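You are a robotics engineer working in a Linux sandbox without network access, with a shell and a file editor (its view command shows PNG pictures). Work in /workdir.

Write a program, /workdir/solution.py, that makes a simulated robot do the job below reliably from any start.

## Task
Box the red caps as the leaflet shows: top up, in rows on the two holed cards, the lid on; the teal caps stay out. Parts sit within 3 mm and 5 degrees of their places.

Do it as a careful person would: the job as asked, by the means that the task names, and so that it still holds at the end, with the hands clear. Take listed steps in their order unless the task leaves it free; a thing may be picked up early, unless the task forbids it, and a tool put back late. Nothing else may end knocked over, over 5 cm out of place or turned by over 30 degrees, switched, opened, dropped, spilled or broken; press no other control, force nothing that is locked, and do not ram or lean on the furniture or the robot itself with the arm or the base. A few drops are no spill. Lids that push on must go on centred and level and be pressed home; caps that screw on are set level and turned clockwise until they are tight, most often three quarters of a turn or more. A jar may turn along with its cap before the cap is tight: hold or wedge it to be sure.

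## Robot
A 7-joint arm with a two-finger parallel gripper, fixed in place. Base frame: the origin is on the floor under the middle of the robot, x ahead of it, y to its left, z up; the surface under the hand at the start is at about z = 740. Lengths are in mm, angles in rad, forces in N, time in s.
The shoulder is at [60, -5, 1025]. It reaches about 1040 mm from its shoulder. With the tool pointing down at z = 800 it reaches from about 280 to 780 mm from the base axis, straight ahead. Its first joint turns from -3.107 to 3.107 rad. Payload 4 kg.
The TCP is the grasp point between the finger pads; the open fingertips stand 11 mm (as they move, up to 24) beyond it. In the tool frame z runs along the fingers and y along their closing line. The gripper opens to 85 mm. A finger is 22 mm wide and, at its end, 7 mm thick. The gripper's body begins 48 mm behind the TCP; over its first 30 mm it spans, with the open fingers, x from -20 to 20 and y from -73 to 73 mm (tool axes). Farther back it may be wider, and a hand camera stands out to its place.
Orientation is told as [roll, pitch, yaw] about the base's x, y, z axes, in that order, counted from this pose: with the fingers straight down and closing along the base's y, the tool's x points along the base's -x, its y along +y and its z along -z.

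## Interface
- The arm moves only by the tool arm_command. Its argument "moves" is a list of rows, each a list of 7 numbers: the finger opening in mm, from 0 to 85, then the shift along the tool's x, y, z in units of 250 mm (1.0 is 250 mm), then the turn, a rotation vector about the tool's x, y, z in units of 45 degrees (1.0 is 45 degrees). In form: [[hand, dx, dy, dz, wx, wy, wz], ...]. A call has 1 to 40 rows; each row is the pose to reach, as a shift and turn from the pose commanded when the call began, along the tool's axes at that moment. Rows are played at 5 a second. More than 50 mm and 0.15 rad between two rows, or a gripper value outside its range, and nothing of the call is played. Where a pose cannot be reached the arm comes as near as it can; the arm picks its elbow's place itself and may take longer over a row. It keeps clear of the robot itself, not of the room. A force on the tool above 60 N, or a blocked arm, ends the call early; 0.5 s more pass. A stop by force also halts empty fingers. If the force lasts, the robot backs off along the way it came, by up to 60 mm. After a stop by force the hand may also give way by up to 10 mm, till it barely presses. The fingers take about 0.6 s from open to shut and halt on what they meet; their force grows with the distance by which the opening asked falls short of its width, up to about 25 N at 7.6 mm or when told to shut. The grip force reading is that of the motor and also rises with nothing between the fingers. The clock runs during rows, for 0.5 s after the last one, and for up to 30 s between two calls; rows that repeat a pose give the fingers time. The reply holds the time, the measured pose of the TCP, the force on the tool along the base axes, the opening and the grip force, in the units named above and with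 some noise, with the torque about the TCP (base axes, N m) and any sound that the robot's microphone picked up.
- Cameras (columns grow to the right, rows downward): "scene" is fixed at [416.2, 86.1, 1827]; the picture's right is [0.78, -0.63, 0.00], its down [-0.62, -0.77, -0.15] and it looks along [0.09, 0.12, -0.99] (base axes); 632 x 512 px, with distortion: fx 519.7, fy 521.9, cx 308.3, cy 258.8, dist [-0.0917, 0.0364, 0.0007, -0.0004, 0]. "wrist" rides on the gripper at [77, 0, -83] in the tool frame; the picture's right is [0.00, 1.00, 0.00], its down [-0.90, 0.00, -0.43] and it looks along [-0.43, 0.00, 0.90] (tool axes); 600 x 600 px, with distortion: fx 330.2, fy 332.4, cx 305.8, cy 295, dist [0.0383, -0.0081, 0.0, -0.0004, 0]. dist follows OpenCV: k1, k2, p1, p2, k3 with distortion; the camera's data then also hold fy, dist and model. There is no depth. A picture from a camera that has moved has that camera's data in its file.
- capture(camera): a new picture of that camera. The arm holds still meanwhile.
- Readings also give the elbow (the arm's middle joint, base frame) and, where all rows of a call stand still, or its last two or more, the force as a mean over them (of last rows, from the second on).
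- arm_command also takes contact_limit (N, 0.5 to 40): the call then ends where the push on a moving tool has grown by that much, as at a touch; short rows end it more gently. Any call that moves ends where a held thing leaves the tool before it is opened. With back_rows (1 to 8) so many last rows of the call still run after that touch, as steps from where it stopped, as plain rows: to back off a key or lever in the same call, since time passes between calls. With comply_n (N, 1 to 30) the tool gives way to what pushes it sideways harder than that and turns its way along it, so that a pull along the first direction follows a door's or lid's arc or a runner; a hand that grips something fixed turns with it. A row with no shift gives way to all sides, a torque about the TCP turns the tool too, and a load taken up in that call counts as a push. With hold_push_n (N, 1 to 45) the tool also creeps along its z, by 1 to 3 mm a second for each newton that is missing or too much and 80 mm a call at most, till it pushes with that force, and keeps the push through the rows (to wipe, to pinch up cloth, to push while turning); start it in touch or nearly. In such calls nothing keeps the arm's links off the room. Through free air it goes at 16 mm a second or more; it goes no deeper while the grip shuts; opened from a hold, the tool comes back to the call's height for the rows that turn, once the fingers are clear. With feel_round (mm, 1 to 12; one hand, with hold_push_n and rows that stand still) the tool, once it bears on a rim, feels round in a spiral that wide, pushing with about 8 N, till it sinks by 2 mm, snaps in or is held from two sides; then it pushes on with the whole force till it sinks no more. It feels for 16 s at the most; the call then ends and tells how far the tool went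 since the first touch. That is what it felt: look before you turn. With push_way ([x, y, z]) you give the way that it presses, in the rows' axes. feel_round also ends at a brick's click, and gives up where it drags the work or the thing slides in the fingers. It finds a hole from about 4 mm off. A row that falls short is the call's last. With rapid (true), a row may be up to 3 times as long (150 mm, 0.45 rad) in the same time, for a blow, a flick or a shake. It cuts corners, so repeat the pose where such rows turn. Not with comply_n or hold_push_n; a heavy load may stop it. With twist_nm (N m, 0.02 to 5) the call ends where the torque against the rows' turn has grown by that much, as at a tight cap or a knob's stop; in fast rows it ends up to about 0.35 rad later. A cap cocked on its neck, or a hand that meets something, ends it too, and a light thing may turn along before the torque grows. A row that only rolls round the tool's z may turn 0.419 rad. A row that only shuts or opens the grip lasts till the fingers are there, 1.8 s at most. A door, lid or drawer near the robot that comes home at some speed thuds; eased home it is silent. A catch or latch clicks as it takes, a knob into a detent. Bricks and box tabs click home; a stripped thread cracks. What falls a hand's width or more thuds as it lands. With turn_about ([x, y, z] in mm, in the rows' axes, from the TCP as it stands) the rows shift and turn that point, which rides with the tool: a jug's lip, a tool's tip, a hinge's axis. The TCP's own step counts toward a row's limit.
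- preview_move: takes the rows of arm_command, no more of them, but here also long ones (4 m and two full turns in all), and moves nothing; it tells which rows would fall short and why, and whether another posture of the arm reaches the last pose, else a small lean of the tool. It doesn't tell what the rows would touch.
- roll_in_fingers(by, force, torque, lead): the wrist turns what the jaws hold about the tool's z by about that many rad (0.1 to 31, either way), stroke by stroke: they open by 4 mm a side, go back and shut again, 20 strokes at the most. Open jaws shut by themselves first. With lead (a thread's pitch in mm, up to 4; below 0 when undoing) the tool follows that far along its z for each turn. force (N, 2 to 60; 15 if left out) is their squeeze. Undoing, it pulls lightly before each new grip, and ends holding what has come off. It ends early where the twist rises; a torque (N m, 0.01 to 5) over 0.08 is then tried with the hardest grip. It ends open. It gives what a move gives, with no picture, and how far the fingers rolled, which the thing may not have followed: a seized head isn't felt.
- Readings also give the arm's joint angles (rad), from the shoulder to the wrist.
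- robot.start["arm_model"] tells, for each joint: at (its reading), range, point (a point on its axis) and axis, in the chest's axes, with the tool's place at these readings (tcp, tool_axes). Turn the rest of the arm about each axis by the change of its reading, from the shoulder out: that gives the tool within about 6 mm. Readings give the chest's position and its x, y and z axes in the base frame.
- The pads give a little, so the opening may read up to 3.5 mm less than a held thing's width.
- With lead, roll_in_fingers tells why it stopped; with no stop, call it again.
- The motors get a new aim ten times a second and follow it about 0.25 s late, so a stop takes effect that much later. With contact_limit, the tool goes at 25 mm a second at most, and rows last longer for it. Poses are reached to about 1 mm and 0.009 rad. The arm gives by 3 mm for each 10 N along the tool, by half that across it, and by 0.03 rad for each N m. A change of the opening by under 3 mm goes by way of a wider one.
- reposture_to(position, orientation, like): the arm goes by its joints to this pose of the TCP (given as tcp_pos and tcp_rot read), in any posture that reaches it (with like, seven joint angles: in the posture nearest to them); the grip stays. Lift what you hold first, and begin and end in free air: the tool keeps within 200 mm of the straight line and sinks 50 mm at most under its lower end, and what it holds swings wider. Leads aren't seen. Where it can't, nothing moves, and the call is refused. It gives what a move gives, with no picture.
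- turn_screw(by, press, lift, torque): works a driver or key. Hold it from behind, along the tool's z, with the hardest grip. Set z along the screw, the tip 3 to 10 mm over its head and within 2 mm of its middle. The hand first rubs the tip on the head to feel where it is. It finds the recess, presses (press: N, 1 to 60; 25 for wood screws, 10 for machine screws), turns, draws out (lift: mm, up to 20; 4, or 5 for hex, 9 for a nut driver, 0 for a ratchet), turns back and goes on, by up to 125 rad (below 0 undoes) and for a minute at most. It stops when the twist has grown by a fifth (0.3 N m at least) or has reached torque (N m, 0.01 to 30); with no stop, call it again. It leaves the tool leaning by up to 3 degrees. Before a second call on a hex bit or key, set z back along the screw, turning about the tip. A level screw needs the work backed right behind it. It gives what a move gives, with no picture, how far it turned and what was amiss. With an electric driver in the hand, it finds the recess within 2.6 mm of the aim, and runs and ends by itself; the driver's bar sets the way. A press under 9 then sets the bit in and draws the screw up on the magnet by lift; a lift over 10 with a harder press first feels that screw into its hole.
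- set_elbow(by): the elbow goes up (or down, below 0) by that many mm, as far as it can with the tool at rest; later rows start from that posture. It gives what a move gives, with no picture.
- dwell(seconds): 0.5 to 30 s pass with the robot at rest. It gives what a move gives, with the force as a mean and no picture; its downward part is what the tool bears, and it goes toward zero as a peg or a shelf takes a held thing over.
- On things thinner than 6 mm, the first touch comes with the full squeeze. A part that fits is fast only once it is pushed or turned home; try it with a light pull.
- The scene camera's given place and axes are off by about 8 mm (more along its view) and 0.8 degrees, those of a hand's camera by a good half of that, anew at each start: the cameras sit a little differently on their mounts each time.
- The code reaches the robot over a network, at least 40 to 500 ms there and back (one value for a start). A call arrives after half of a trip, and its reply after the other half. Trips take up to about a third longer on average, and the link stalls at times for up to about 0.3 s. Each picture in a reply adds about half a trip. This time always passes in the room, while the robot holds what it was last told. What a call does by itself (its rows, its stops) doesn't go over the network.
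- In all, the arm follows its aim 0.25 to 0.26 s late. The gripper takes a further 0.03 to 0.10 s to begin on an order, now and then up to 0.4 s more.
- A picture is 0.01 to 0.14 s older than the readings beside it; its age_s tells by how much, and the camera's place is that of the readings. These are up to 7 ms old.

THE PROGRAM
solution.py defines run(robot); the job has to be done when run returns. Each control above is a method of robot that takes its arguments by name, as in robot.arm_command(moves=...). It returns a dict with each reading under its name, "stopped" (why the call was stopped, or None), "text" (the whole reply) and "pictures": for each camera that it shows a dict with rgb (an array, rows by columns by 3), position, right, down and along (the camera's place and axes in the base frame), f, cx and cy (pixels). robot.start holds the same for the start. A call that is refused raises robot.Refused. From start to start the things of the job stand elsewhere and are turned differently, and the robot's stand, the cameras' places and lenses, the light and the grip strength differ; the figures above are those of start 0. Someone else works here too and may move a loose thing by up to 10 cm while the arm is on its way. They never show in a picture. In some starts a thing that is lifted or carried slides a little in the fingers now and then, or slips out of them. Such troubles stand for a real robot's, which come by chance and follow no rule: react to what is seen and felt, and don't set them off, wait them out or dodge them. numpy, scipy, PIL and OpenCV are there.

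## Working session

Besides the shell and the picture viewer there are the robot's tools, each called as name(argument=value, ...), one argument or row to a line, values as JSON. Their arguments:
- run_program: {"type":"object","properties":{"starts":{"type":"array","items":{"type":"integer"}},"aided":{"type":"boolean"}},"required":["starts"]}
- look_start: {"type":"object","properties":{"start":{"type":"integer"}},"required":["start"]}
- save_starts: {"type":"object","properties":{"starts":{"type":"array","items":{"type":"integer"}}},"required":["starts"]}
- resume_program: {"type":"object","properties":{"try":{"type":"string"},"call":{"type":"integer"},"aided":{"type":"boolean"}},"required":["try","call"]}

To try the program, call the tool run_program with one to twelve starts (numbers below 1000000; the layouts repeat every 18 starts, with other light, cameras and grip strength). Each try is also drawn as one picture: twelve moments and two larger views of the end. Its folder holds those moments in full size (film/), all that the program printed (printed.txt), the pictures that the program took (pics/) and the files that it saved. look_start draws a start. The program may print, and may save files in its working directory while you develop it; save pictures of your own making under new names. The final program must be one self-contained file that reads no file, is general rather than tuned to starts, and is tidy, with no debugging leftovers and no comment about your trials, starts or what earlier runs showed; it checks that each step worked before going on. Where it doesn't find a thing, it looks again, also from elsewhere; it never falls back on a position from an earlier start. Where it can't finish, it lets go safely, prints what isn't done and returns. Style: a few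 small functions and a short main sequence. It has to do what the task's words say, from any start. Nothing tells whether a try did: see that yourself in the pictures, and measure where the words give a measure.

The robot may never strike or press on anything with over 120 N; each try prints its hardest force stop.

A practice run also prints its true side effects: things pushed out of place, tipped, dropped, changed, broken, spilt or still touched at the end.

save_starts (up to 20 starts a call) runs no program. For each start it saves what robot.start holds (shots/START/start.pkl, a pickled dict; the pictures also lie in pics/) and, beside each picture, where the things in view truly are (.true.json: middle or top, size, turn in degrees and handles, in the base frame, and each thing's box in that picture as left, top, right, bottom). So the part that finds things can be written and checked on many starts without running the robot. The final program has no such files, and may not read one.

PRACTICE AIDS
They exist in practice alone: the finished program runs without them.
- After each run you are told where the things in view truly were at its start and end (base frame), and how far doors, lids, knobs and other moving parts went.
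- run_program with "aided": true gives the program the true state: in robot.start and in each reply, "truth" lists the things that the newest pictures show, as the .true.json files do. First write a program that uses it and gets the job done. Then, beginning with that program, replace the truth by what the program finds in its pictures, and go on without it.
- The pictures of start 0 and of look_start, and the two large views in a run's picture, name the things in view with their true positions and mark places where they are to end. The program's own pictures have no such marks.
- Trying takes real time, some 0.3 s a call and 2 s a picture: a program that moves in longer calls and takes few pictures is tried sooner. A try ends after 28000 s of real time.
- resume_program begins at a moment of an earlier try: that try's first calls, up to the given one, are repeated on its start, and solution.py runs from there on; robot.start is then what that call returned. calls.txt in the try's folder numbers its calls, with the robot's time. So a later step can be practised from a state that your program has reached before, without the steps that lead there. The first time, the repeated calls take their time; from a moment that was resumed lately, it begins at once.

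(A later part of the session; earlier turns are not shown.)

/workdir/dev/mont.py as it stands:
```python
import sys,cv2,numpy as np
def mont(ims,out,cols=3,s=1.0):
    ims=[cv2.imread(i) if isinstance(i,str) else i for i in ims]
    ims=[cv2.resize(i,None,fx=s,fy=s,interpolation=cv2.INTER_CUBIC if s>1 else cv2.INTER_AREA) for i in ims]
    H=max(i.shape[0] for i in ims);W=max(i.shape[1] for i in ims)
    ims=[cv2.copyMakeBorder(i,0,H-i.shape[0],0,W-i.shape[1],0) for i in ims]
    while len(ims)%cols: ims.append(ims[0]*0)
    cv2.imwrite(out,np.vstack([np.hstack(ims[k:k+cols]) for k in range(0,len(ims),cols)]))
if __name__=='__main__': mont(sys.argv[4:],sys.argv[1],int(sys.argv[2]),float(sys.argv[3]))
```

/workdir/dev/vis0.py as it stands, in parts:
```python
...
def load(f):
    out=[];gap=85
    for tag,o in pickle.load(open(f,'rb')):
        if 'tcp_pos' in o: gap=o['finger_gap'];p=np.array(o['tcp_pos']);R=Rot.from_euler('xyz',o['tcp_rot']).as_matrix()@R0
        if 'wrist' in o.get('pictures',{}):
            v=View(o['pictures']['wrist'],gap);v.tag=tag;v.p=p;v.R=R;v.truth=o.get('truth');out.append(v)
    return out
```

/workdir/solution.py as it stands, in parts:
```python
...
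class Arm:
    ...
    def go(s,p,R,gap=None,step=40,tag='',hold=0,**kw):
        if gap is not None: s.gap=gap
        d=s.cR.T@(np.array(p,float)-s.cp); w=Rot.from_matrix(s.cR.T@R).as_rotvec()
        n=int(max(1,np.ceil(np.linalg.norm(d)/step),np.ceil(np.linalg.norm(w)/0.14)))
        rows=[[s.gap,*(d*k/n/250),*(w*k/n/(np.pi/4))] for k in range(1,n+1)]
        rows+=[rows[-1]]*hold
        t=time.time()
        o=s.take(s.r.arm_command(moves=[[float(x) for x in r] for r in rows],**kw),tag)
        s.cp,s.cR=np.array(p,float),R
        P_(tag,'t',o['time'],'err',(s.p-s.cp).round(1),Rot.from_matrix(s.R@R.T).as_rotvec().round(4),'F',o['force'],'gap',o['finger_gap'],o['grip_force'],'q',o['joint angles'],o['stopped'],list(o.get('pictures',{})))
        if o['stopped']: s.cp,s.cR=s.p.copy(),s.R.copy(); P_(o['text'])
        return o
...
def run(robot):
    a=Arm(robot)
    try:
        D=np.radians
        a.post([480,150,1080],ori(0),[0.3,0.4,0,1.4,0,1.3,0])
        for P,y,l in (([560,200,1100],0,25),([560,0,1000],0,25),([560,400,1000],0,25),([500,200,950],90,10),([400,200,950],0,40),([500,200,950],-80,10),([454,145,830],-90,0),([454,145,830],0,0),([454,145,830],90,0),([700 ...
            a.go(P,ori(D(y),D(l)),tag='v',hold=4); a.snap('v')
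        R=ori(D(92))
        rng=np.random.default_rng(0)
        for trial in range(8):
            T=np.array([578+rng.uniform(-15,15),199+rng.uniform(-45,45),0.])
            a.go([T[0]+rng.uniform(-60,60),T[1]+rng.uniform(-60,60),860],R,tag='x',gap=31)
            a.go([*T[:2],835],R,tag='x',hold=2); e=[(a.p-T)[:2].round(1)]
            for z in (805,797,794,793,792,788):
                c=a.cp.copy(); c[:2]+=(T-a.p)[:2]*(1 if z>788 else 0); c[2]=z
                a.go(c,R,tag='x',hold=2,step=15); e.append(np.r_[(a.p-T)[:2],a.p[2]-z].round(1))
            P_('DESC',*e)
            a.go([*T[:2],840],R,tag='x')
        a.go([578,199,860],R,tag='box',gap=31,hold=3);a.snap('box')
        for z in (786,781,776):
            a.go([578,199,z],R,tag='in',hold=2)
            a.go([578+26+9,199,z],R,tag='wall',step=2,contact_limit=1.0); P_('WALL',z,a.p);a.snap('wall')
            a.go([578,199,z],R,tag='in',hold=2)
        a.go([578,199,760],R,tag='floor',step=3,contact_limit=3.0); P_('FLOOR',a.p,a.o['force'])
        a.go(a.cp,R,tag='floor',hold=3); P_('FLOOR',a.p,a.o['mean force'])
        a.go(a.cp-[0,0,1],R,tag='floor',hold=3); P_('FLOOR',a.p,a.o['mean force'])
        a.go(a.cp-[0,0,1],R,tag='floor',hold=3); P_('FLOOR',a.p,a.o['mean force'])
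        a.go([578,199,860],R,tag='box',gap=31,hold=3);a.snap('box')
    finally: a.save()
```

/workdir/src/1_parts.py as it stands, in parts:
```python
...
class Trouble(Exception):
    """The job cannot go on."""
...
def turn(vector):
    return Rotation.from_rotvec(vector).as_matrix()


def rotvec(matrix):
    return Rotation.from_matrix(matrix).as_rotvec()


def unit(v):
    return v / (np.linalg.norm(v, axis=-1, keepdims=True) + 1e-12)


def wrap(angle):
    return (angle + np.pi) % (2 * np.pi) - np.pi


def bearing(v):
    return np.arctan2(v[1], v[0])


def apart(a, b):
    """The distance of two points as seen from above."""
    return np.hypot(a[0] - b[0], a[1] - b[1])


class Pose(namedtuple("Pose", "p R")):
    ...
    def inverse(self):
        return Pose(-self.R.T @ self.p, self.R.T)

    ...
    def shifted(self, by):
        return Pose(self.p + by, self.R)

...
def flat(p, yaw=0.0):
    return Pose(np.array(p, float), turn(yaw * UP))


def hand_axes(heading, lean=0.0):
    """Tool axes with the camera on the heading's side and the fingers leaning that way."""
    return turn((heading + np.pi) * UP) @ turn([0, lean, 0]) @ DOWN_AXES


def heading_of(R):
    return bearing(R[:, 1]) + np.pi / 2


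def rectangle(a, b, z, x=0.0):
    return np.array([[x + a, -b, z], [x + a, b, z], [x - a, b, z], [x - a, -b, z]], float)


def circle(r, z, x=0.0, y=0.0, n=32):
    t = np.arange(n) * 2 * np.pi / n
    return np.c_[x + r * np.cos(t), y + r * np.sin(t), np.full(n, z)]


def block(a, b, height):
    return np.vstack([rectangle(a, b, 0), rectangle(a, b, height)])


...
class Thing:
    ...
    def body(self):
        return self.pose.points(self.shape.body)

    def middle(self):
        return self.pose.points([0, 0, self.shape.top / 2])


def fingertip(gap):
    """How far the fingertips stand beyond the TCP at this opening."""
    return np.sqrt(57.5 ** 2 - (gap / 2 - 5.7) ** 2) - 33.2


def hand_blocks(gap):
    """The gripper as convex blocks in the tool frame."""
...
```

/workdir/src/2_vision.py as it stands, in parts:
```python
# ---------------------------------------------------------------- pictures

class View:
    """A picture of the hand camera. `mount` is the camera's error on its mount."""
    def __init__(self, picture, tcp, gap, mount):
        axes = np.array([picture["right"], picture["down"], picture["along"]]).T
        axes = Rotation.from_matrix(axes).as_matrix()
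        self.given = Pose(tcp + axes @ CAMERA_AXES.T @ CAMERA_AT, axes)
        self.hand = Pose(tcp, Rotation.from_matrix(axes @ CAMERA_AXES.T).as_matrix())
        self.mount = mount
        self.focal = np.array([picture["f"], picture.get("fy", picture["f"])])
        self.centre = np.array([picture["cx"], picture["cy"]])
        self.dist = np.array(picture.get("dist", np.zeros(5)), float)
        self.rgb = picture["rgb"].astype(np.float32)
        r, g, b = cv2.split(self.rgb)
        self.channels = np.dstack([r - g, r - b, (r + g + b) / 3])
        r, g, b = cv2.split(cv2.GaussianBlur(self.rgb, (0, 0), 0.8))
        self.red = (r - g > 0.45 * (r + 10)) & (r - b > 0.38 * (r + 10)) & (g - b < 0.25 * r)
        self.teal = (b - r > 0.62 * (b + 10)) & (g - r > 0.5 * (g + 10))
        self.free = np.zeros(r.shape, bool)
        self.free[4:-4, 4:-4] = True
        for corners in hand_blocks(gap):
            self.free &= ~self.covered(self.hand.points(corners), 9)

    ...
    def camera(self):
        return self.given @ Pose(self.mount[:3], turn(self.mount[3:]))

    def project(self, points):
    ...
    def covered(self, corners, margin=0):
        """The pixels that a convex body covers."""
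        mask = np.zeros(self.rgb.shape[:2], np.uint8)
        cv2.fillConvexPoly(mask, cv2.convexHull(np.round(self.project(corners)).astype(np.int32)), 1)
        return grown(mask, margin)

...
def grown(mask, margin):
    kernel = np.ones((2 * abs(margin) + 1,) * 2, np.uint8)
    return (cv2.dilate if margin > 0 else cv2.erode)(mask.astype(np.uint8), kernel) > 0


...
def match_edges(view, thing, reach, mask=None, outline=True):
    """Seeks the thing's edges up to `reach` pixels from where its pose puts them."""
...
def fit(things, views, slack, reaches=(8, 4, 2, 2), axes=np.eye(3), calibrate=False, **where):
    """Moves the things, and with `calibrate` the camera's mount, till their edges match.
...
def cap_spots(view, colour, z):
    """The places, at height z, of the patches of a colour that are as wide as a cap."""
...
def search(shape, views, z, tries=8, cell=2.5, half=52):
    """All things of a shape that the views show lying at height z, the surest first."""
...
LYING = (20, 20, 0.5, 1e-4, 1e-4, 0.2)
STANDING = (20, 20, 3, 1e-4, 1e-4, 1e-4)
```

```bash
cd /workdir; sed -i 's/self.teal = (b - r > 0.62 \* (b + 10)) & (g - r > 0.5 \* (g + 10))/self.teal = (b - r > 0.45 * (b + 10)) \& (g - r > 0.38 * (g + 10))/; s/(r - g > 0.45 \* (r + 10))/(r - g > 0.42 * (r + 10))/' src/2_vision.py
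cat > src/3_arm.py <<'EOF'
# ---------------------------------------------------------------- the arm

class Arm:
    """Moves the tool to poses in the base frame and keeps the newest readings."""

    def __init__(self, robot):
        self.robot = robot
        self.mount = np.zeros(6)
        self.gap = 85.0
        self.read(robot.start)
        self.aim = self.pose

    def read(self, reply):
        axes = Rotation.from_euler("xyz", reply["tcp_rot"]).as_matrix() @ DOWN_AXES
        self.pose = Pose(np.array(reply["tcp_pos"], float), axes)
        self.width = reply["finger_gap"]
        self.joints = reply["joint angles"]

    def play(self, poses, **options):
        """Runs through the poses. False if something ended that early."""
        for first in range(0, len(poses), 22):
            part = poses[first:first + 22]
            steps = [self.aim.inverse() @ pose for pose in part]
            rows = [[self.gap, *(s.p / 250).tolist(), *(rotvec(s.R) * 4 / np.pi).tolist()] for s in steps]
            reply = self.robot.arm_command(moves=rows, **options)
            self.read(reply)
            self.aim = part[-1]
            miss = self.aim.inverse() @ self.pose
            if reply["stopped"] or np.linalg.norm(miss.p) > 8 or np.linalg.norm(rotvec(miss.R)) > 0.03:
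                self.aim = self.pose
                return False
        return True

    def move(self, *goals, step=45.0, rest=2, **options):
        """Goes straight from goal to goal, turning the way that the last joint allows."""
        poses, start = [], self.aim
        for goal in goals:
            poses += between(start, goal, step) + [goal] * rest
            start = goal
        return self.play(poses, **options)

    def travel(self, goal, level):
        """Goes up to the level, across, and down to the goal."""
        over = [pose.shifted(max(level - pose.p[2], 0) * UP) for pose in (self.aim, goal)]
        goals = [pose for pose, end in zip(over, (self.aim, goal)) if pose.p[2] > end.p[2] + 1]
        return self.move(*goals, goal)

    def settle(self, goal, within=0.45):
        """Makes up for the joints' friction till the measured pose is over the goal."""
        for _ in range(7):
            shift, twist = goal.p - self.pose.p, rotvec(goal.R @ self.pose.R.T)
            if np.hypot(*shift[:2]) < within and abs(shift[2]) < 1 and np.linalg.norm(twist) < within / 90:
                break
            if not self.move(Pose(self.aim.p + 0.8 * shift, turn(0.7 * twist) @ self.aim.R), contact_limit=4):
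                break

    def lower(self, by, force=4, step=5.0):
        """Goes down till it touches something. True if it went all the way."""
        return self.move(self.aim.shifted(-by * UP), step=step, rest=1, contact_limit=force)

    def rise(self, by):
        return self.move(self.aim.shifted(by * UP), step=25)

    def grip(self, gap):
        self.gap = float(gap)
        self.play([self.aim] * 3)

    def unwind(self, goal):
        """Goes by the joints to the goal, with the elbow up and the wrist in mid range."""
        way = bearing(goal.p - SHOULDER)
        like = [way, 0.3, 0, 1.5, 0, 1.1, wrap(heading_of(goal.R) - way)]
        angles = Rotation.from_matrix(goal.R @ DOWN_AXES).as_euler("xyz")
        self.read(self.robot.reposture_to(position=goal.p.tolist(), orientation=angles.tolist(),
                                          like=[float(q) for q in like]))
        self.aim = self.pose

    def look(self):
        picture = self.robot.capture(camera="wrist")["pictures"]["wrist"]
        return View(picture, self.pose.p, self.width, self.mount)


def between(start, goal, step):
    """Poses from start to goal. The camera never swings through the robot's side."""
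    a, b = (bearing(pose.p - SHOULDER) + wrap(heading_of(pose.R) - bearing(pose.p - SHOULDER))
            for pose in (start, goal))
    base = turn(-a * UP) @ start.R
    tip = rotvec(turn(-b * UP) @ goal.R @ base.T)
    n = int(max(np.linalg.norm(goal.p - start.p) / step, np.hypot(b - a, np.linalg.norm(tip)) / 0.11)) + 1
    return [Pose(start.p + t * (goal.p - start.p), turn((a + t * (b - a)) * UP) @ turn(t * tip) @ base)
            for t in np.arange(1, n + 1) / n]


def reachable(hand, limit=720.0):
    """Whether the arm reaches this pose and the same pose a hand's width higher."""
    wrist = hand.p - WRIST_TO_TCP * hand.R[:, 2] - SHOULDER
    within = max(np.linalg.norm(wrist), np.linalg.norm(wrist + 90 * UP)) < limit
    return within and abs(wrap(heading_of(hand.R) - bearing(hand.p - SHOULDER))) < 2.3


def camera_pose(place, heading, lean):
    """The tool pose that puts the camera at this place."""
    axes = hand_axes(heading, lean)
    return Pose(np.array(place, float) - axes @ CAMERA_AT, axes)


def facing(heading, place):
    """Of a heading and its opposite, the one that points away from the robot at this place."""
    return heading if np.cos(heading - bearing(place - SHOULDER)) > 0 else heading + np.pi


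# ---------------------------------------------------------------- grasps

CAP_GAP, FIN_GAP = 42.0, 24.0


def hand_points(gap):
    """Points all over the gripper and its camera."""
    blocks = hand_blocks(gap) + [block(24, 24, 30) + CAMERA_AT - 22 * UP]
    t = np.linspace(0, 1, 7)[:, None, None, None]
    return np.unique(np.vstack([(b * t + b[:, None] * (1 - t)).reshape(-1, 3) for b in blocks]).round(), axis=0)


def distance_to(thing, points):
    """The least distance from the points to a thing that they come down on from above."""
    x, y, z = thing.pose.inverse().points(points).T
    if thing.shape is CAP:
        return np.maximum(np.hypot(x, y) - CAP_RADIUS, np.abs(z - CAP_HEIGHT / 2) - CAP_HEIGHT / 2).min()
    a, b, top = thing.shape.body.max(0)
    side = np.maximum(np.abs(x) - a, np.abs(y) - b)
    if thing.shape in (CARTON, TRAY):
        return np.maximum(np.maximum(side, -side - (WALL if thing.shape is CARTON else 8)), z - top).min()
    fin = np.maximum(np.maximum(np.abs(x) - 2, np.abs(y) - 26), z - top - FIN_HEIGHT)
    return np.minimum(np.maximum(side, z - top), fin).min()


def room_for(hand, points, others):
    points = hand.points(points)
    return min([10.0] + [distance_to(t, points) for t in others if apart(t.pose.p, hand.p) < 260])


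def cap_grasp(cap, heading, lean):
    axes = hand_axes(heading, lean)
    return Pose(cap.middle() + 6 * UP - axes[:, 2] * (fingertip(2 * CAP_RADIUS) - 4.5), axes)


def best_cap_grasp(cap, others, liked):
    """The grasp with room for the fingers and the least lean, and its cost."""
    points, options = hand_points(CAP_GAP), []
    for heading in liked + np.radians(np.arange(0, 360, 15)):
        for lean in np.radians([0, *range(10, 56, 4)]):
            hand = cap_grasp(cap, heading, lean)
            if reachable(hand):
                room = min(room_for(hand, points, others), 5)
                options.append((5 - room + 5 * (room < 1) + (lean > 0) * 4 + 5 * lean
                                + 0.2 * abs(wrap(heading - liked)), hand))
                break
    return min(options, key=lambda option: option[0], default=(np.inf, None))


def fin_grasp(thing):
    """The grasp on the fin of a card or the lid that leans no more than the reach needs."""
    heading = facing(bearing(thing.pose.R[:, 1]), thing.pose.p)
    for limit in (715, 728):
        for lean in np.radians(np.arange(0, 50, 2)):
            for way in (heading, heading + np.pi):
                axes = hand_axes(way, lean)
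                ahead = turn(way * UP)[:, 0]
                tip = thing.pose.points([0, 0, thing.shape.top + 3]) + np.sin(lean) * (11 * UP + 10 * ahead)
                hand = Pose(tip - axes[:, 2] * fingertip(WALL), axes)
                if reachable(hand, limit):
                    return hand
    raise Trouble(f"the {thing.shape.name} is out of reach")


def lean_of(hand):
    return np.arcsin(hand.R[2, 0])


EOF
cat > src/4_job.py <<'EOF'
# ---------------------------------------------------------------- the job

class Slipped(Exception):
    """The fingers have lost what they held."""


class Bench:
    """The arm and what is known of the things on the table."""

    def __init__(self, robot):
        self.arm = Arm(robot)
        self.table = NOMINAL_TABLE
        self.middle = 80.0              # the y that the work lies around
        self.carton = self.lid = None
        self.cards, self.caps, self.others = [], [], []     # still outside the carton
        self.card = self.card_in_carton = None              # the uppermost card that is in
        self.seated = {}                                    # its holes' caps, in the carton's frame
        self.boxed = 0
        self.held = self.grip = None                        # a thing, and its pose in the tool frame

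    def things(self, but=None):
        return [t for t in [self.carton, self.lid, *self.cards, *self.caps, *self.others] if t and t is not but]

    def travel(self, goal):
        level = self.table + RIM + (75 if self.held else 60)
        for _ in range(2):
            arrived = self.arm.travel(goal, level)
            self.check_grip()
            if arrived:
                return
        self.arm.unwind(goal.shifted(max(level + 70 - goal.p[2], 0) * UP))
        arrived = self.arm.travel(goal, level)
        self.check_grip()
        if not arrived:
            raise Trouble("the arm did not get where it had to go")

    def look_from(self, hand):
        self.travel(hand)
        self.arm.play([self.arm.aim])
        return self.arm.look()

    def check_grip(self):
        if self.held and self.arm.width < (20 if self.held.shape is CAP else 0.8):
            self.held = None
            raise Slipped


def overviews(bench, shift=0.0):
    """Pictures from above that together cover the table."""
    bench.arm.grip(85)
    places = [(430, -230, -0.5, 0.42), (620, -170, 0.9, 0.25), (640, 190, -0.4, 0.3), (420, 230, 0.7, 0.42)]
    return [bench.look_from(camera_pose([x + shift, bench.middle + y, bench.table + 440 + shift], heading, lean))
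            for x, y, heading, lean in places]


def find_caps(views, table, teal=False):
    caps = []
    for view in views:
        for spot in cap_spots(view, view.teal if teal else view.red, table + CAP_HEIGHT / 2 + 1):
            if all(apart(spot, cap.pose.p) > 22 for cap in caps):
                caps.append(Thing(CAP, flat([spot[0], spot[1], table + (TRAY_FLOOR if teal else 1)])))
    return caps


def survey(bench):
    """Finds all the things, and with them the table's height and the camera's place on the hand."""
    arm = bench.arm
    arm.unwind(camera_pose([520, bench.middle, bench.table + 520], 0.15, 0.42))
    views = [bench.look_from(arm.aim)]
    seen = find_caps(views, bench.table) + find_caps(views, bench.table, teal=True)
    if seen:
        bench.middle = np.mean(np.percentile([cap.pose.p[1] for cap in seen], [10, 90]))
    for shift in (0, 60):
        views += overviews(bench, shift)
        caps = find_caps(views, bench.table)
        fit(caps, views, STANDING, (10, 8, 5, 3, 2), calibrate=True)
        cartons, cards, lids = (search(shape, views, bench.table) for shape in (CARTON, CARD, LID))
        if cartons and lids and len(cards) >= 2:
            break
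    else:
        raise Trouble("the carton, the two cards and the lid were not all found")
    bench.carton, bench.cards, bench.lid = cartons[0], cards[:2], lids[0]
    bench.middle = bench.carton.pose.p[1]
    if bench.carton.pose.R[:, 1] @ (bench.carton.pose.p - SHOULDER) < 0:
        bench.carton.pose = bench.carton.pose @ flat([0, 0, 0], np.pi)
    bench.others = search(TRAY, views, bench.table) + find_caps(views, bench.table, teal=True)
    bench.caps = [cap for cap in caps if agreement(cap, views) > 0.45]
    views += [bench.look_from(over_carton(bench, bearing(bench.carton.pose.p) + heading, lean, 190))
              for heading, lean in ((1.4, 0.0), (0.7, 0.8), (-1.4, 0.0))]
    parts = [bench.carton, bench.lid, *bench.cards]
    fit(parts + bench.caps, views, (20, 20, 3, 1e-4, 1e-4, 0.2), (5, 3, 2, 2), calibrate=True)
    bench.table = np.mean([thing.pose.p[2] for thing in parts])
    for thing in parts:
        thing.pose.p[2] = bench.table


def over_carton(bench, heading, lean, distance):
    """The tool pose from which the carton shows in the upper part of the picture."""
    axes = hand_axes(heading, lean)
    sight = axes @ CAMERA_AXES @ unit(np.array([0, -0.2, 1]))
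    return camera_pose(bench.carton.pose.points([0, 0, RIM]) - distance * sight, heading, lean)


def inside_carton(bench, place):
    return np.all(np.abs(bench.carton.pose.inverse().points(place)[:2]) < OPENING)


def refit(thing, view, slack=LYING, reaches=(12, 6, 3, 2), **where):
    """Measures a thing anew near its last pose. False, and no change, if it is not there."""
    trial = Thing(thing.shape, thing.pose)
    fit([trial], [view], slack, reaches, **where)
    there = agreement(trial, [view], **{k: v for k, v in where.items() if k != "axes"}) > 0.55
    if there:
        thing.pose = trial.pose
    return there


def relocate(bench, thing):
    """Looks all over the table for the carton, the lid or a card that is not where it was."""
    for shift in (0, 60):
        views = overviews(bench, shift)
        found = [t for t in search(thing.shape, views, bench.table) if t.shape is CARTON
                 or all(apart(t.pose.p, other.pose.p) > 30 for other in bench.things(but=thing) if other.shape is t.shape)]
        if found:
            half_turn = found[0].pose.R[:, 0] @ thing.pose.R[:, 0] < 0
            thing.pose = found[0].pose @ flat([0, 0, 0], np.pi * half_turn)
            return
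    raise Trouble(f"the {thing.shape.name} cannot be found")


def recount_caps(bench):
    """Looks all over the table for the caps that are still to be boxed."""
    for shift in (0, 60):
        views = overviews(bench, shift)
        caps = [cap for cap in find_caps(views, bench.table) if not inside_carton(bench, cap.pose.p)]
        fit(caps, views, STANDING, (6, 4, 2))
        bench.caps = [cap for cap in caps if agreement(cap, views) > 0.45]
        if len(bench.caps) + bench.boxed >= 16:
            return


def close_on(bench, thing, hand, widths):
    """Comes down from above the grasp and shuts the fingers. True if they hold the thing."""
    arm = bench.arm
    if arm.move(hand.shifted(16 * UP), step=10, contact_limit=4):
        arm.settle(hand.shifted(16 * UP), within=1.0)
        if arm.lower(arm.pose.p[2] - hand.p[2]) or arm.pose.p[2] < hand.p[2] + 2:
            arm.grip(0)
            if widths[0] < arm.width < widths[1]:
                bench.held, bench.grip = thing, arm.pose.inverse() @ thing.pose
                return True
            arm.grip(arm.width + 12)
    arm.rise(40)
    return False


def let_go(bench, by):
    arm = bench.arm
    bench.held.pose = arm.pose @ bench.grip
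    bench.held = None
    arm.grip(arm.width + by)


def measure_grip(bench, view):
    """Measures how the held thing sits in the fingers."""
    thing = bench.held
    thing.pose = view.hand @ bench.grip
    slack = (4, 1, 2, 0.005, 0.05, 0.005) if thing.shape is CAP else (10, 2, 10, 0.02, 0.2, 0.02)
    if not refit(thing, view, slack, (16, 8, 4, 2, 2), axes=view.hand.R):
        raise Trouble(f"the {thing.shape.name} is not seen in the fingers")
    bench.grip = view.hand.inverse() @ thing.pose


def take_by_fin(bench, thing):
    for _ in range(4):
        bench.arm.grip(FIN_GAP)
        view = bench.look_from(fin_grasp(thing).shifted(55 * UP))
        if not refit(thing, view):
            relocate(bench, thing)
        elif close_on(bench, thing, fin_grasp(thing), (1, 7)):
            return
    raise Trouble(f"the {thing.shape.name} could not be picked up")


def hand_for(bench, goal):
    """The tool pose that puts the held card or lid at the goal, either way round."""
    hands = [goal @ flat([0, 0, 0], yaw) @ bench.grip.inverse() for yaw in (0, np.pi)]
    return min(hands, key=lambda hand: abs(wrap(heading_of(hand.R) - bearing(goal.p - SHOULDER))))


def set_down(bench, hand, over, within):
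    """Lowers the held thing to the hand's goal, past an edge `over` mm higher. True if it got there."""
    arm = bench.arm
    for height in sorted({over + 2.5, min(over + 2.5, 6)}, reverse=True):
        free = arm.move(hand.shifted(height * UP + (arm.aim.p - arm.pose.p) * (height < over)), step=8, contact_limit=4)
        bench.check_grip()
        if not free:
            return False
        arm.settle(hand.shifted(height * UP), within)
    arm.lower(arm.pose.p[2] - hand.p[2] + 4, force=3, step=2)
    bench.check_grip()
    return arm.pose.p[2] < hand.p[2] + 1.6


def bring_to_carton(bench, height):
    """Puts the held card or lid in the middle of the carton, its underside at this height."""
    arm = bench.arm
    for _ in range(5):
        hand = hand_for(bench, bench.carton.pose @ flat([0, 0, height]))
        back = turn(heading_of(hand.R) * UP)[:, 0] * (48 + 35 * lean_of(hand))
        view = bench.look_from(hand.shifted((RIM + 15 - height) * UP - back))
        measure_grip(bench, view)
        if not refit(bench.carton, view, mask=~view.covered(bench.held.body(), 5)):
            raise Trouble("the carton is not where it was")
        hand = hand_for(bench, bench.carton.pose @ flat([0, 0, height]))
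        arm.move(hand.shifted((RIM + 15 - height) * UP))
        if set_down(bench, hand, RIM - height, 0.45):
            return
    raise Trouble(f"the {bench.held.shape.name} does not go into its place")


def check_view(bench, heading):
    """A picture of the carton from above, with the carton measured in it."""
    for _ in range(2):
        view = bench.look_from(over_carton(bench, heading, 0.0, 175))
        if refit(bench.carton, view):
            return view
        relocate(bench, bench.carton)
    raise Trouble("the carton cannot be found")


def measure_card(bench, view, slack):
    """Measures the uppermost card in the carton by its empty holes."""
    bench.card.pose = bench.carton.pose @ bench.card_in_carton
    window = view.covered(bench.carton.pose.points(rectangle(*OPENING, RIM)), -4)
    seen = refit(bench.card, view, slack, (5, 3, 2), mask=window & ~grown(view.red, 5), outline=False)
    bench.card_in_carton = bench.carton.pose.inverse() @ bench.card.pose
    return seen


def row_heading(bench):
    return facing(bearing(bench.carton.pose.R[:, 0]), bench.carton.pose.p)


def lay_card(bench, layer):
    """Lays the nearer loose card on the carton's floor or on the first layer of caps."""
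    height = WALL + layer * (HOLE_FLOOR + CAP_HEIGHT)
    card = min(bench.cards, key=lambda c: apart(c.pose.p, SHOULDER))
    for _ in range(4):
        take_by_fin(bench, card)
        bring_to_carton(bench, height)
        let_go(bench, 10)
        bench.card, bench.card_in_carton, bench.seated = card, flat([0, 0, height]), {}
        seen = measure_card(bench, check_view(bench, row_heading(bench)), (3, 3, 2, 0.02, 0.02, 0.03))
        off = bench.card_in_carton
        if seen and np.abs(off.points(rectangle(55, 26, 0)) - rectangle(55, 26, height)).max() < 1.6:
            bench.cards.remove(card)
            return
    raise Trouble("the card does not lie in its place")


def take_cap(bench):
    """Picks up a loose cap with the tool straight down."""
    for _ in range(12):
        if not bench.caps:
            recount_caps(bench)
        if not bench.caps:
            raise Trouble("no more red caps can be found")
        liked = row_heading(bench)
        cap = min(bench.caps, key=lambda c: best_cap_grasp(c, bench.things(but=c), liked)[0]
                  + apart(c.pose.p, bench.carton.pose.p) / 300)
        hand = best_cap_grasp(cap, bench.things(but=cap), liked)[1]
        if hand is None:
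            raise Trouble("a cap is out of reach")
        bench.arm.grip(CAP_GAP)
        view = bench.look_from(hand.shifted(50 * UP))
        if not refit(cap, view, (20, 20, 1, 1e-4, 1e-4, 1e-4)):
            recount_caps(bench)
        elif close_on(bench, cap, cap_grasp(cap, heading_of(hand.R), lean_of(hand)), (26, 33)):
            if lean_of(hand) < 0.01:
                return
            put_aside(bench)
    raise Trouble("no cap could be picked up")


def free_spot(bench):
    """A free place on the table, among the things and within easy reach."""
    things = bench.things(but=bench.held)
    x, y = np.meshgrid(np.arange(380, 640, 15), bench.middle + np.arange(-330, 331, 15))
    spots = [p for p in np.c_[x.ravel(), y.ravel(), np.full(x.size, bench.table)] if 380 < apart(p, SHOULDER) < 620]

    def room(p):
        reach = [np.max(np.abs(t.pose.inverse().points(p)[:2]) - t.shape.body.max(0)[:2]) for t in things]
        return min(*reach, 80) - 0.03 * apart(p, bench.carton.pose.p)
    return max(spots, key=room)


def put_aside(bench):
    """Stands the held cap on a free spot, where it can be taken from straight above."""
    arm, spot = bench.arm, free_spot(bench)
    axes = turn((bearing(spot - SHOULDER) - heading_of(arm.pose.R)) * UP) @ arm.pose.R
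    hand = Pose(spot - axes @ bench.grip.p, axes)
    bench.travel(hand.shifted(20 * UP))
    arm.lower(26, force=3, step=3)
    bench.check_grip()
    let_go(bench, 10)


def hand_over_hole(bench, hole, heading):
    """The tool pose that stands the held cap on the floor of a hole."""
    axis = hand_axes(heading) @ bench.grip.R[:, 2]
    axes = turn(np.cross(axis, UP)) @ hand_axes(heading)
    return Pose(bench.card.pose.points([*hole, HOLE_FLOOR]) - axes @ bench.grip.p, axes)


def hole_view(bench, hole, heading):
    """A picture of a hole, with the carton and the card measured in it."""
    ahead = turn(heading * UP)[:, 0]
    place = bench.carton.pose.points([*hole, RIM + 54])
    place -= ahead * max(ahead @ (place - bench.carton.pose.p) + 10, 0)
    view = bench.look_from(Pose(place, hand_axes(heading)))
    if not refit(bench.carton, view, mask=~grown(view.red, 4)):
        raise Trouble("the carton is not where it was")
    measure_card(bench, view, (1, 1, 0.01, 1e-4, 1e-4, 0.005))
    return view


def seat_cap(bench, hole):
    arm = bench.arm
    take_cap(bench)
    cap = bench.held
    for _ in range(5):
        heading = row_heading(bench)
        measure_grip(bench, hole_view(bench, hole, heading))
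        hand = hand_over_hole(bench, hole, heading)
        arm.move(Pose(np.r_[hand.p[:2], arm.aim.p[2]], hand.R))
        arm.settle(Pose(np.r_[hand.p[:2], arm.aim.p[2]], hand.R), within=1.2)
        if set_down(bench, hand, CARD_FACE - HOLE_FLOOR, 0.45):
            break
    else:
        raise Trouble("a cap does not go into its hole")
    let_go(bench, 5.5)
    view = hole_view(bench, hole, heading)
    cap.pose = bench.card.pose @ flat([*hole, HOLE_FLOOR])
    if not refit(cap, view, (5, 5, 0.3, 1e-4, 1e-4, 1e-4), (6, 3, 2)):
        raise Trouble("a cap is not seen in its hole")
    bench.seated[hole] = bench.carton.pose.inverse() @ cap.pose
    bench.caps.remove(cap)
    bench.boxed += 1


def holes_in_order(bench):
    """The far row, then the near one, each filled toward the camera so that the next hole shows."""
    forward = np.cos(row_heading(bench) - bearing(bench.carton.pose.R[:, 0])) > 0
    return [(x, y) for y in (HOLE_Y, -HOLE_Y) for x in sorted(HOLE_XS, reverse=not forward)]


def close_lid(bench):
    take_by_fin(bench, bench.lid)
    bring_to_carton(bench, RIM + WALL - LID_FACE)
    bench.arm.lower(5, force=10, step=1)
    let_go(bench, 14)
    view = bench.look_from(over_carton(bench, row_heading(bench), 0.0, 200))
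    refit(bench.lid, view, (5, 5, 5, 0.05, 0.05, 0.05))


def run(robot):
    bench = Bench(robot)
    try:
        survey(bench)
        for layer in range(2):
            lay_card(bench, layer)
            for hole in holes_in_order(bench):
                seat_cap(bench, hole)
        close_lid(bench)
        print("Done.")
    except (Trouble, Slipped) as why:
        print("Not done:", repr(why))
EOF
cat > dev/shim.py <<'EOF'


# ================= development logging =================
import pickle as _pk, time as _tm, traceback as _tb
np.set_printoptions(precision=1, suppress=True, linewidth=200)
_f = open('dbg.txt', 'w'); _caps = []; _S = {'n': 0, 't': 0, 'truth': None, 'b': None}
def L(*a): print(f"[{_S['n']} {_S['t']:.0f}s]", *a, file=_f, flush=True)
def _ps(p): return f"{p.p} r{np.degrees(Rotation.from_matrix(p.R).as_euler('xyz'))}"
class _R:
    def __init__(s, r): s.r = r; s.start = r.start; s.Refused = r.Refused
    def __getattr__(s, k):
        def f(**kw):
            o = getattr(s.r, k)(**kw); _S['n'] += 1; _S['t'] = o.get('time', _S['t'])
            if o.get('truth') and k == 'capture': _S['truth'] = o['truth']
            if o.get('stopped'): L('  STOP', o['stopped'][:70], o['tcp_pos'], 'F', o['force'], 'gap', o['finger_gap'])
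            for key in o:
                if key not in ('stopped','text','time','tcp_pos','tcp_rot','force','mean force','torque','finger_gap','grip_force','joint angles','elbow',"joints allow a turn about the tool's z of",'chest position','chest axes','truth','pictures','taken','mean torque'): L('  KEY', key, str(o[key])[:200])
            if k == 'capture':
                a = _S['b'].arm; pic = {q: w for q, w in o['pictures'][kw['camera']].items() if q != 'rgb'}
                _caps.append(dict(n=_S['n'], pic=pic, p=a.pose.p, gap=a.width, mount=a.mount.copy(), truth=o.get('truth')))
                L('  pic', len(_caps) - 1, a.pose.p, 'q', np.array(a.joints))
            return o
        return f
def _wrap(name, show):
    g = globals(); f = g[name]
    def w(*a, **k):
        try: r = f(*a, **k)
        except Exception as e: L(name, 'raised', repr(e)); raise
        s = show(r, *a, **k)
        if s: L(name, s)
        return r
    g[name] = w
def _true(t):
    c = [x for x in (_S['truth'] or []) if t.shape.name in x['name']]
    if not c: return ''
    x = min(c, key=lambda x: np.linalg.norm(np.array(x['centre']) - t.middle()))
    return f" true {x['centre']} {x['yaw']} tilt {x['tilt']}" if apart(x['centre'], t.middle()) < 25 else ''
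_ag = agreement
def agreement(*a, **k): _S['ag'] = _ag(*a, **k); return _S['ag']
_wrap('refit', lambda r, t, *a, **k: f"{t.shape.name} {r} ag {_S['ag']:.2f} {_ps(t.pose)}{_true(t)}")
_wrap('survey', lambda r, b: f"mount {b.arm.mount[:3]} {b.arm.mount[3:]*1000} table {b.table:.1f} caps {len(b.caps)} others {len(b.others)}\n" + '\n'.join(f"    {t.shape.name} {_ps(t.pose)}{_true(t)}" for t in b.things()))
_wrap('measure_grip', lambda r, b, v: _ps(b.grip))
_wrap('measure_card', lambda r, b, *a: f"{r} {_ps(b.card_in_carton)}")
_wrap('set_down', lambda r, b, hand, *a: f"{r} err {b.arm.pose.p - hand.p} {b.held.shape.name}")
_wrap('close_on', lambda r, b, t, hand, *a: f"{r} {t.shape.name} err {b.arm.pose.p - hand.p} w {b.arm.width} head {np.degrees(heading_of(hand.R)):.0f} lean {np.degrees(lean_of(hand)):.0f}")
_wrap('seat_cap', lambda r, b, h: f"SEATED {b.boxed} {h} off {b.seated[h].p - [*h, 0]}")
for _n in ('relocate', 'recount_caps', 'put_aside', 'lay_card'): _wrap(_n, lambda r, b, *a, **k: f'done; caps {len(b.caps)}')
_wrap('close_lid', lambda r, b: 'LID ' + _ps(b.carton.pose.inverse() @ b.lid.pose))
_B = Bench
class Bench(_B):
    def __init__(s, r): _S['b'] = s; super().__init__(r)
_run = run
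def run(robot):
    t = _tm.time()
    try: _run(_R(robot))
    except Exception: L(_tb.format_exc()); raise
    finally: _pk.dump(_caps, open('caps.pkl', 'wb')); L('real', round(_tm.time() - t))
EOF
cat > build.sh <<'EOF'
#!/bin/bash
cd /workdir; cat src/*.py > clean.py
if [ "$1" = clean ]; then cp clean.py solution.py; else cat clean.py dev/shim.py $@ > solution.py; fi
python3 -c "import ast;ast.parse(open('solution.py').read())" && wc -l clean.py
EOF
chmod +x build.sh; sed -i 's/if thing.shape in (CARTON, TRAY):/if thing.shape is CARTON or thing.shape is TRAY:/' src/3_arm.py; ./build.sh
```

```text
923 clean.py
```

run_program(
  starts=[0],
  aided=true,
)

```text
start 0: the program ran to its end; ended at 200 s after 108 calls; force stops 0; side effects: none; picture: runs/005_start0/film.png
truly, at the start (base frame, mm): cap carton middle [578.0, 199.0, 767.0], turned -88.0 degrees; holed card middle [753.0, 420.0, 752.0], turned -90.0 degrees; drained cap middle [406.0, 285.0, 750.0], turned -3.0 degrees; drained cap middle [454.0, 145.0, 750.0], turned -42.0 degrees; drained cap middle [643.0, 440.0, 754.0], turned -115.0 degrees; drained cap middle [377.0, 349.0, 750.0], turned -172.0 degrees; drained cap middle [377.0, 475.0, 750.0], turned -73.0 degrees; drained cap middle [636.0, 561.0, 750.0], turned -30.0 degrees; drained cap middle [519.0, 506.0, 750.0], turned 137.0 degrees; drained cap middle [874.0, 419.0, 750.0], turned -174.0 degrees; holed card middle [747.0, 0.0, 752.0], turned -91.0 degrees; drained cap middle [617.0, -101.0, 754.0], turned 48.0 degrees; drained cap middle [375.0, -50.0, 750.0], turned -12.0 degrees; drained cap middle [453.0, -1.0, 750.0], turned -119.0 degrees; drained cap middle [379.0, 112.0, 750.0], turned 16.0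 degrees; drained cap middle [411.0, -160.0, 750.0], turned 179.0 degrees
truly, at the end (base frame, mm): cap carton middle [579.0, 199.0, 767.0], turned -88.0 degrees; holed card middle [753.0, 420.0, 752.0], turned -90.0 degrees; drained cap middle [605.0, 179.0, 757.0], turned -3.0 degrees; drained cap middle [607.0, 144.0, 757.0], turned -43.0 degrees; drained cap middle [643.0, 440.0, 754.0], turned -115.0 degrees; drained cap middle [377.0, 349.0, 750.0], turned -172.0 degrees; drained cap middle [377.0, 475.0, 750.0], turned -73.0 degrees; drained cap middle [636.0, 561.0, 750.0], turned -30.0 degrees; drained cap middle [519.0, 506.0, 750.0], turned 137.0 degrees; drained cap middle [874.0, 419.0, 750.0], turned -174.0 degrees; holed card middle [579.0, 199.0, 756.0], turned -88.0 degrees; drained cap middle [617.0, -101.0, 754.0], turned 48.0 degrees; drained cap middle [375.0, -50.0, 750.0], turned -12.0 degrees; drained cap middle [453.0, -1.0, 750.0], turned -119.0 degrees; drained cap middle [379.0, 112.0, 750.0], turned 16.0 degrees; drained cap middle [411.0, -160.0, 750.0], turned 179.0 degrees
Not done: Trouble('a cap is not seen in its hole')
```

```bash
cd /workdir; R=$(ls -d runs/* | tail -1); echo $R; head -90 $R/dbg.txt | cut -c1-190
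```

```text
runs/005_start0
[4 10s]   pic 0 [ 484.3   74.5 1152.9] q [ 0.  -0.  -0.1  1.6  0.   1.1 -0. ]
[8 14s]   pic 1 [ 398.8  -19.9 1071.9] q [-0.1 -0.2 -0.2  2.   0.3  1.  -0.7]
[11 19s]   pic 2 [ 586.1  -18.9 1078.1] q [-0.2  0.4 -0.   1.2 -0.2  1.4  1.1]
[14 23s]   pic 3 [ 593.3  400.2 1077.9] q [ 0.8  0.9  0.3  0.5 -0.   1.7 -1. ]
[17 27s]   pic 4 [ 391.7  399.2 1073.6] q [ 1.   0.2  0.1  1.6  0.1  0.9 -0.3]
[20 56s]   pic 5 [582.  167.3 895.3] q [ 0.2  0.7 -0.2  1.3  0.2  1.1  1.3]
[23 60s]   pic 6 [528.6 117.3 843.3] q [-0.8  0.9 -1.   2.1 -0.6  0.1  1.8]
[27 68s]   pic 7 [563.3 226.2 896.6] q [ 0.   0.8 -0.8  1.3 -2.6 -1.2  1.3]
[27 68s] survey mount [ 1.4 -1.7 -0.6] [-5.6 -0.8  2.2] table 740.2 caps 16 others 4
    carton [578.1 198.4 740.2] r[  0.   -0.  -87.9] true [578.0, 199.0, 767.0] -88.0 tilt 0
    lid [743.8 192.1 740.2] r[ 0.   0.  95.5]
    card [753.2 419.2 740.2] r[-0.   0.  90.2] true [753.0, 420.0, 752.0] -90.0 tilt 0
    card [747.3  -0.2 740.2] r[-0.  -0.  88.9] true [747.0, 0.0, 752.0] -91.0 tilt 0
    cap [874.4 418.1 740.1] r[ 0.  -0.  -6.8] true [874.0, 419.0, 750.0] -174.0 tilt 0
    cap [519.2 506.2 739.7] r[ 0.  -0.  -7.1] true [519.0, 506.0, 750.0] 137.0 tilt 0
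    cap [643.5 440.  744.2] r[ 0.  -0.  -4.2] true [643.0, 440.0, 754.0] -115.0 tilt 0
    cap [376.5 475.1 739.9] r[0.  0.  4.6] true [377.0, 475.0, 750.0] -73.0 tilt 0
    cap [377.3 348.5 740.1] r[-0.   0.  -0.1] true [377.0, 349.0, 750.0] -172.0 tilt 0
    cap [406.1 284.5 740. ] r[-0. -0.  2.] true [406.0, 285.0, 750.0] -3.0 tilt 0
    cap [ 636.8 -184.8  741.4] r[-0.   0.   3.1]
    cap [636.3 -17.3 743.9] r[-0.  -0.  -3.6]
    cap [ 617.  -101.6  744.9] r[ -0.   -0.  -15.6] true [617.0, -101.0, 754.0] 48.0 tilt 0
    cap [454.4 144.9 740. ] r[0.  0.  0.3] true [454.0, 145.0, 750.0] -42.0 tilt 0
    cap [374.5 -50.8 740.3] r[-0.   0.  -5.7] true [375.0, -50.0, 750.0] -12.0 tilt 0
    cap [378.7 112.1 740.4] r[ 0.   0.  -1.5] true [379.0, 112.0, 750.0] 16.0 tilt 0
    cap [452.9  -1.2 739.3] r[ 0.  -0.  -6.9] true [453.0, -1.0, 750.0] -119.0 tilt 0
    cap [436.5 -74.3 738.9] r[-0.   0.  -5.4]
    cap [ 410.9 -160.7  740.3] r[-0.   0.  -0.1] true [411.0, -160.0, 750.0] 179.0 tilt 0
    cap [636.  560.7 739.8] r[ 0.  -0.   8.1] true [636.0, 561.0, 750.0] -30.0 tilt 0
    tray [575.2 -36.  741.4] r[ 0. -0. 90.]
    tray [575.4 393.9 741.2] r[-0.  0. 90.]
    cap [575.7 345.8 744. ] r[0. 0. 0.]
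    cap [520.4 -36.8 744. ] r[0. 0. 0.]
[31 75s]   pic 8 [748.2   0.9 827.4] q [-0.2  1.3 -0.9  0.6 -2.3 -1.5  2.9]
[31 75s] refit card True ag 0.98 [747.4   0.1 740.4] r[-0.  -0.  88.9] true [747.0, 0.0, 752.0] -91.0 tilt 0
[35 82s] close_on True card err [-0.3 -0.1 -0. ] w 3.8 head -1 lean 0
[38 86s]   pic 9 [528.5 198.7 843.1] q [-0.1  0.9 -0.9  1.6 -2.3 -1.1  2.1]
[38 86s] refit card True ag 0.85 [528.6 198.3 809.9] r[-0.2  0.2 91.8] true [528.0, 198.0, 821.0] -88.0 tilt 0
[38 86s] measure_grip [-0.1  0.1 33.2] r[-179.9    0.2  -89.9]
[38 86s] refit carton True ag 0.98 [578.2 198.4 739.8] r[  0.   -0.  -87.9] true [578.0, 199.0, 767.0] -88.0 tilt 0
[55 110s]   STOP stopped in row 5: the force on the tool changed by as much as was aske [578.3, 199.2, 777.7] F [1.1, 0.5, 0.6] gap 3.8
[55 110s]   KEY stopped in row 5 the force on the tool changed by as much as was asked; the commanded pose now lies on the row's line, as far along as the tool got
[55 110s] set_down True err [0.1 0.5 1.3] card
[57 115s]   KEY out of reach, approached as far as the arm can row 15 (row 15: joint 7 at its end (1 is at the shoulder); short by 2.0 mm and 0.087 rad)
[58 116s]   KEY out of reach, approached as far as the arm can row 1 (row 1: joint 6, 7 at its end (1 is at the shoulder); short by 3.0 mm and 0.105 rad)
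[62 132s]   pic 10 [579.2 164.6 880.1] q [ 0.3  0.7  0.   1.4 -0.   1.1  1.3]
[62 132s] refit carton True ag 1.00 [577.9 198.6 739.8] r[  0.   -0.  -87.9] true [578.0, 199.0, 767.0] -88.0 tilt 0
[62 132s] refit card True ag 0.99 [578.3 199.  744.2] r[  0.1   0.1 -87.8] true [578.0, 199.0, 756.0] -88.0 tilt 0
[62 132s] measure_card True [-0.5  0.4  4.4] r[0.1 0.1 0.1]
[62 132s] lay_card done; caps 16
[66 137s]   pic 11 [453.5 142.9 826.4] q [ 0.4  0.6  0.   1.9 -0.   0.7  1.3]
[66 137s] refit cap True ag 1.00 [454.5 144.6 739.3] r[0.  0.  0.3] true [454.0, 145.0, 750.0] -42.0 tilt 0
[70 144s] close_on True cap err [ 2.  -0.5 -0.3] w 29.8 head 92 lean 0
[73 148s]   pic 12 [606.5 143.7 848.6] q [ 0.3  0.8  0.   1.3 -0.   1.   1.4]
[73 148s] refit carton True ag 0.92 [578.1 198.6 740. ] r[  0.   -0.  -87.9] true [578.0, 199.0, 767.0] -88.0 tilt 0
[73 148s] refit card True ag 0.99 [578.5 199.  744.4] r[  0.1   0.1 -87.8] true [578.0, 199.0, 756.0] -88.0 tilt 0
[73 148s] measure_card True [-0.4  0.4  4.4] r[0.1 0.1 0.1]
[73 148s] refit cap True ag 1.00 [606.5 144.8 814.2] r[ 0.5 -0.1  0.3] true [606.0, 145.0, 824.0] -43.0 tilt 0
[73 148s] measure_grip [ 1.3  0.  34.4] r[-179.3    0.1   92. ]
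[78 157s]   STOP stopped in row 5: the force on the tool changed by as much as was aske [606.4, 143.8, 780.9] F [0.8, -0.3, 0.9] gap 29.8
[78 157s]   KEY stopped in row 5 the force on the tool changed by as much as was asked; the commanded pose now lies on the row's line, as far along as the tool got
[78 157s] set_down True err [-0.2  0.1 -0.8] cap
[82 162s]   pic 13 [606.6 143.7 848.3] q [ 0.3  0.8  0.   1.3 -0.   1.   1.4]
[82 162s] refit carton True ag 0.93 [577.9 198.8 739.9] r[  0.   -0.  -87.9] true [578.0, 199.0, 767.0] -88.0 tilt 0
[82 162s] refit card True ag 0.99 [578.3 199.2 744.3] r[  0.1   0.1 -87.9] true [578.0, 199.0, 756.0] -88.0 tilt 0
[82 162s] measure_card True [-0.4  0.4  4.4] r[0.1 0.1 0. ]
[82 162s] refit cap True ag 0.56 [606.2 145.1 747.2] r[  0.1   0.1 -87.9] true [606.0, 144.0, 757.0] -43.0 tilt 0
[82 162s] seat_cap SEATED 1 (55.5, 26.0) off [-0.8  0.4  7.3]
[86 168s]   pic 14 [405.6 285.6 826.1] q [ 0.7  0.6  0.   1.8 -0.   0.7  0.9]
[86 168s] refit cap True ag 1.00 [406.1 284.1 739.5] r[ 0. -0.  2.] true [406.0, 285.0, 750.0] -3.0 tilt 0
[90 175s] close_on True cap err [ 0.6 -0.3  0.9] w 30.4 head 92 lean 0
[93 179s]   pic 15 [605.8 178.  850.4] q [ 0.3  0.8  0.   1.3 -0.   1.1  1.3]
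[93 179s] refit carton True ag 0.95 [578.  198.5 739.8] r[  0.   -0.  -87.9] true [578.0, 199.0, 767.0] -88.0 tilt 0
[93 179s] refit card True ag 0.96 [578.4 199.  744.2] r[  0.1   0.1 -87.8] true [578.0, 199.0, 756.0] -88.0 tilt 0
[93 179s] measure_card True [-0.5  0.4  4.4] r[0.1 0.1 0. ]
[93 179s] refit cap True ag 0.97 [605.7 179.2 814.8] r[0.2 0.2 2.2] true [606.0, 179.0, 825.0] -3.0 tilt 0
[93 179s] measure_grip [ 1.2  0.1 35.6] r[-179.7    0.1   89.8]
[104 195s]   STOP stopped in row 6: the force on the tool changed by as much as was aske [605.0, 178.5, 782.3] F [0.6, -0.8, 0.3] gap 30.4
[104 195s]   KEY stopped in row 6 the force on the tool changed by as much as was asked; the commanded pose now lies on the row's line, as far along as the tool got
[104 195s] set_down True err [-0.1  0.  -0.6] cap
[108 199s]   pic 16 [604.2 178.9 846.7] q [ 0.3  0.8  0.   1.3 -0.   1.   1.3]
[108 199s] refit carton True ag 0.94 [578.9 198.6 740. ] r[  0.   -0.  -87.8] true [579.0, 199.0, 767.0] -88.0 tilt 0
[108 199s] refit card True ag 0.97 [579.1 199.2 744.4] r[  0.1   0.1 -87.8] true [579.0, 199.0, 756.0] -88.0 tilt 0
[108 199s] measure_card True [-0.5  0.3  4.4] r[0.1 0.1 0. ]
[108 199s] refit cap False ag 0.54 [605.9 179.7 747.4] r[  0.1   0.1 -87.8] true [605.0, 179.0, 757.0] -3.0 tilt 0
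[108 199s] seat_cap raised Trouble('a cap is not seen in its hole')
[108 199s] real 258
```

```bash
cd /workdir; cat > dev/load.py <<'EOF'
import pickle,glob,sys,json,os
sys.path.insert(0,'/workdir/dev')
from mont import mont
exec(''.join(open(f).read() for f in sorted(glob.glob('/workdir/src/*.py'))))
np.set_printoptions(precision=2,suppress=True,linewidth=200)
def rundir(r): return glob.glob(f'/workdir/runs/{int(r):03d}_*')[0]
def pics(r):
    d=rundir(r);return [f for f in sorted(glob.glob(d+'/pics/*.png'),key=lambda f:int(os.path.basename(f).split('_')[0])) if not os.path.basename(f).startswith('000')]
def view(r,i,mount=None):
    c=pickle.load(open(rundir(r)+'/caps.pkl','rb'));m=c[-1]['mount'].copy() if mount is None else mount;c=c[i]
    v=View(dict(c['pic'],rgb=cv2.imread(pics(r)[i])[...,::-1]),c['p'],c['gap'],m);v.truth=c['truth'];return v
def draw(v,things=(),s=1,**where):
    im=cv2.resize(v.rgb[...,::-1].astype(np.uint8),None,fx=s,fy=s,interpolation=cv2.INTER_CUBIC)
    for t in things:
        e=match_edges(v,t,2,**where)
        for u,m,f in zip(v.project(e.points),e.misses,e.found): cv2.circle(im,(int((u[0]+.5)*s),int((u[1]+.5)*s)),1,(0,255,0) if f and abs(m)<1 else (255,0,255) if f else (255,255,0),-1)
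    return im
EOF
python3 - <<'EOF'
exec(open('/workdir/dev/load.py').read())
v=view(5,16);c=Thing(CAP,flat([605.5,179.3,747]));v2=view(5,13);c2=Thing(CAP,flat([606.2,144.6,747]))
mont([draw(view(5,9)),draw(view(5,10)),draw(view(5,15)),draw(v,[c],3)[500:1100,600:1200],draw(v2,[c2],3)[500:1100,600:1200],draw(view(5,8))],'v/a.png',3)
EOF
```

```text
(no output)
```

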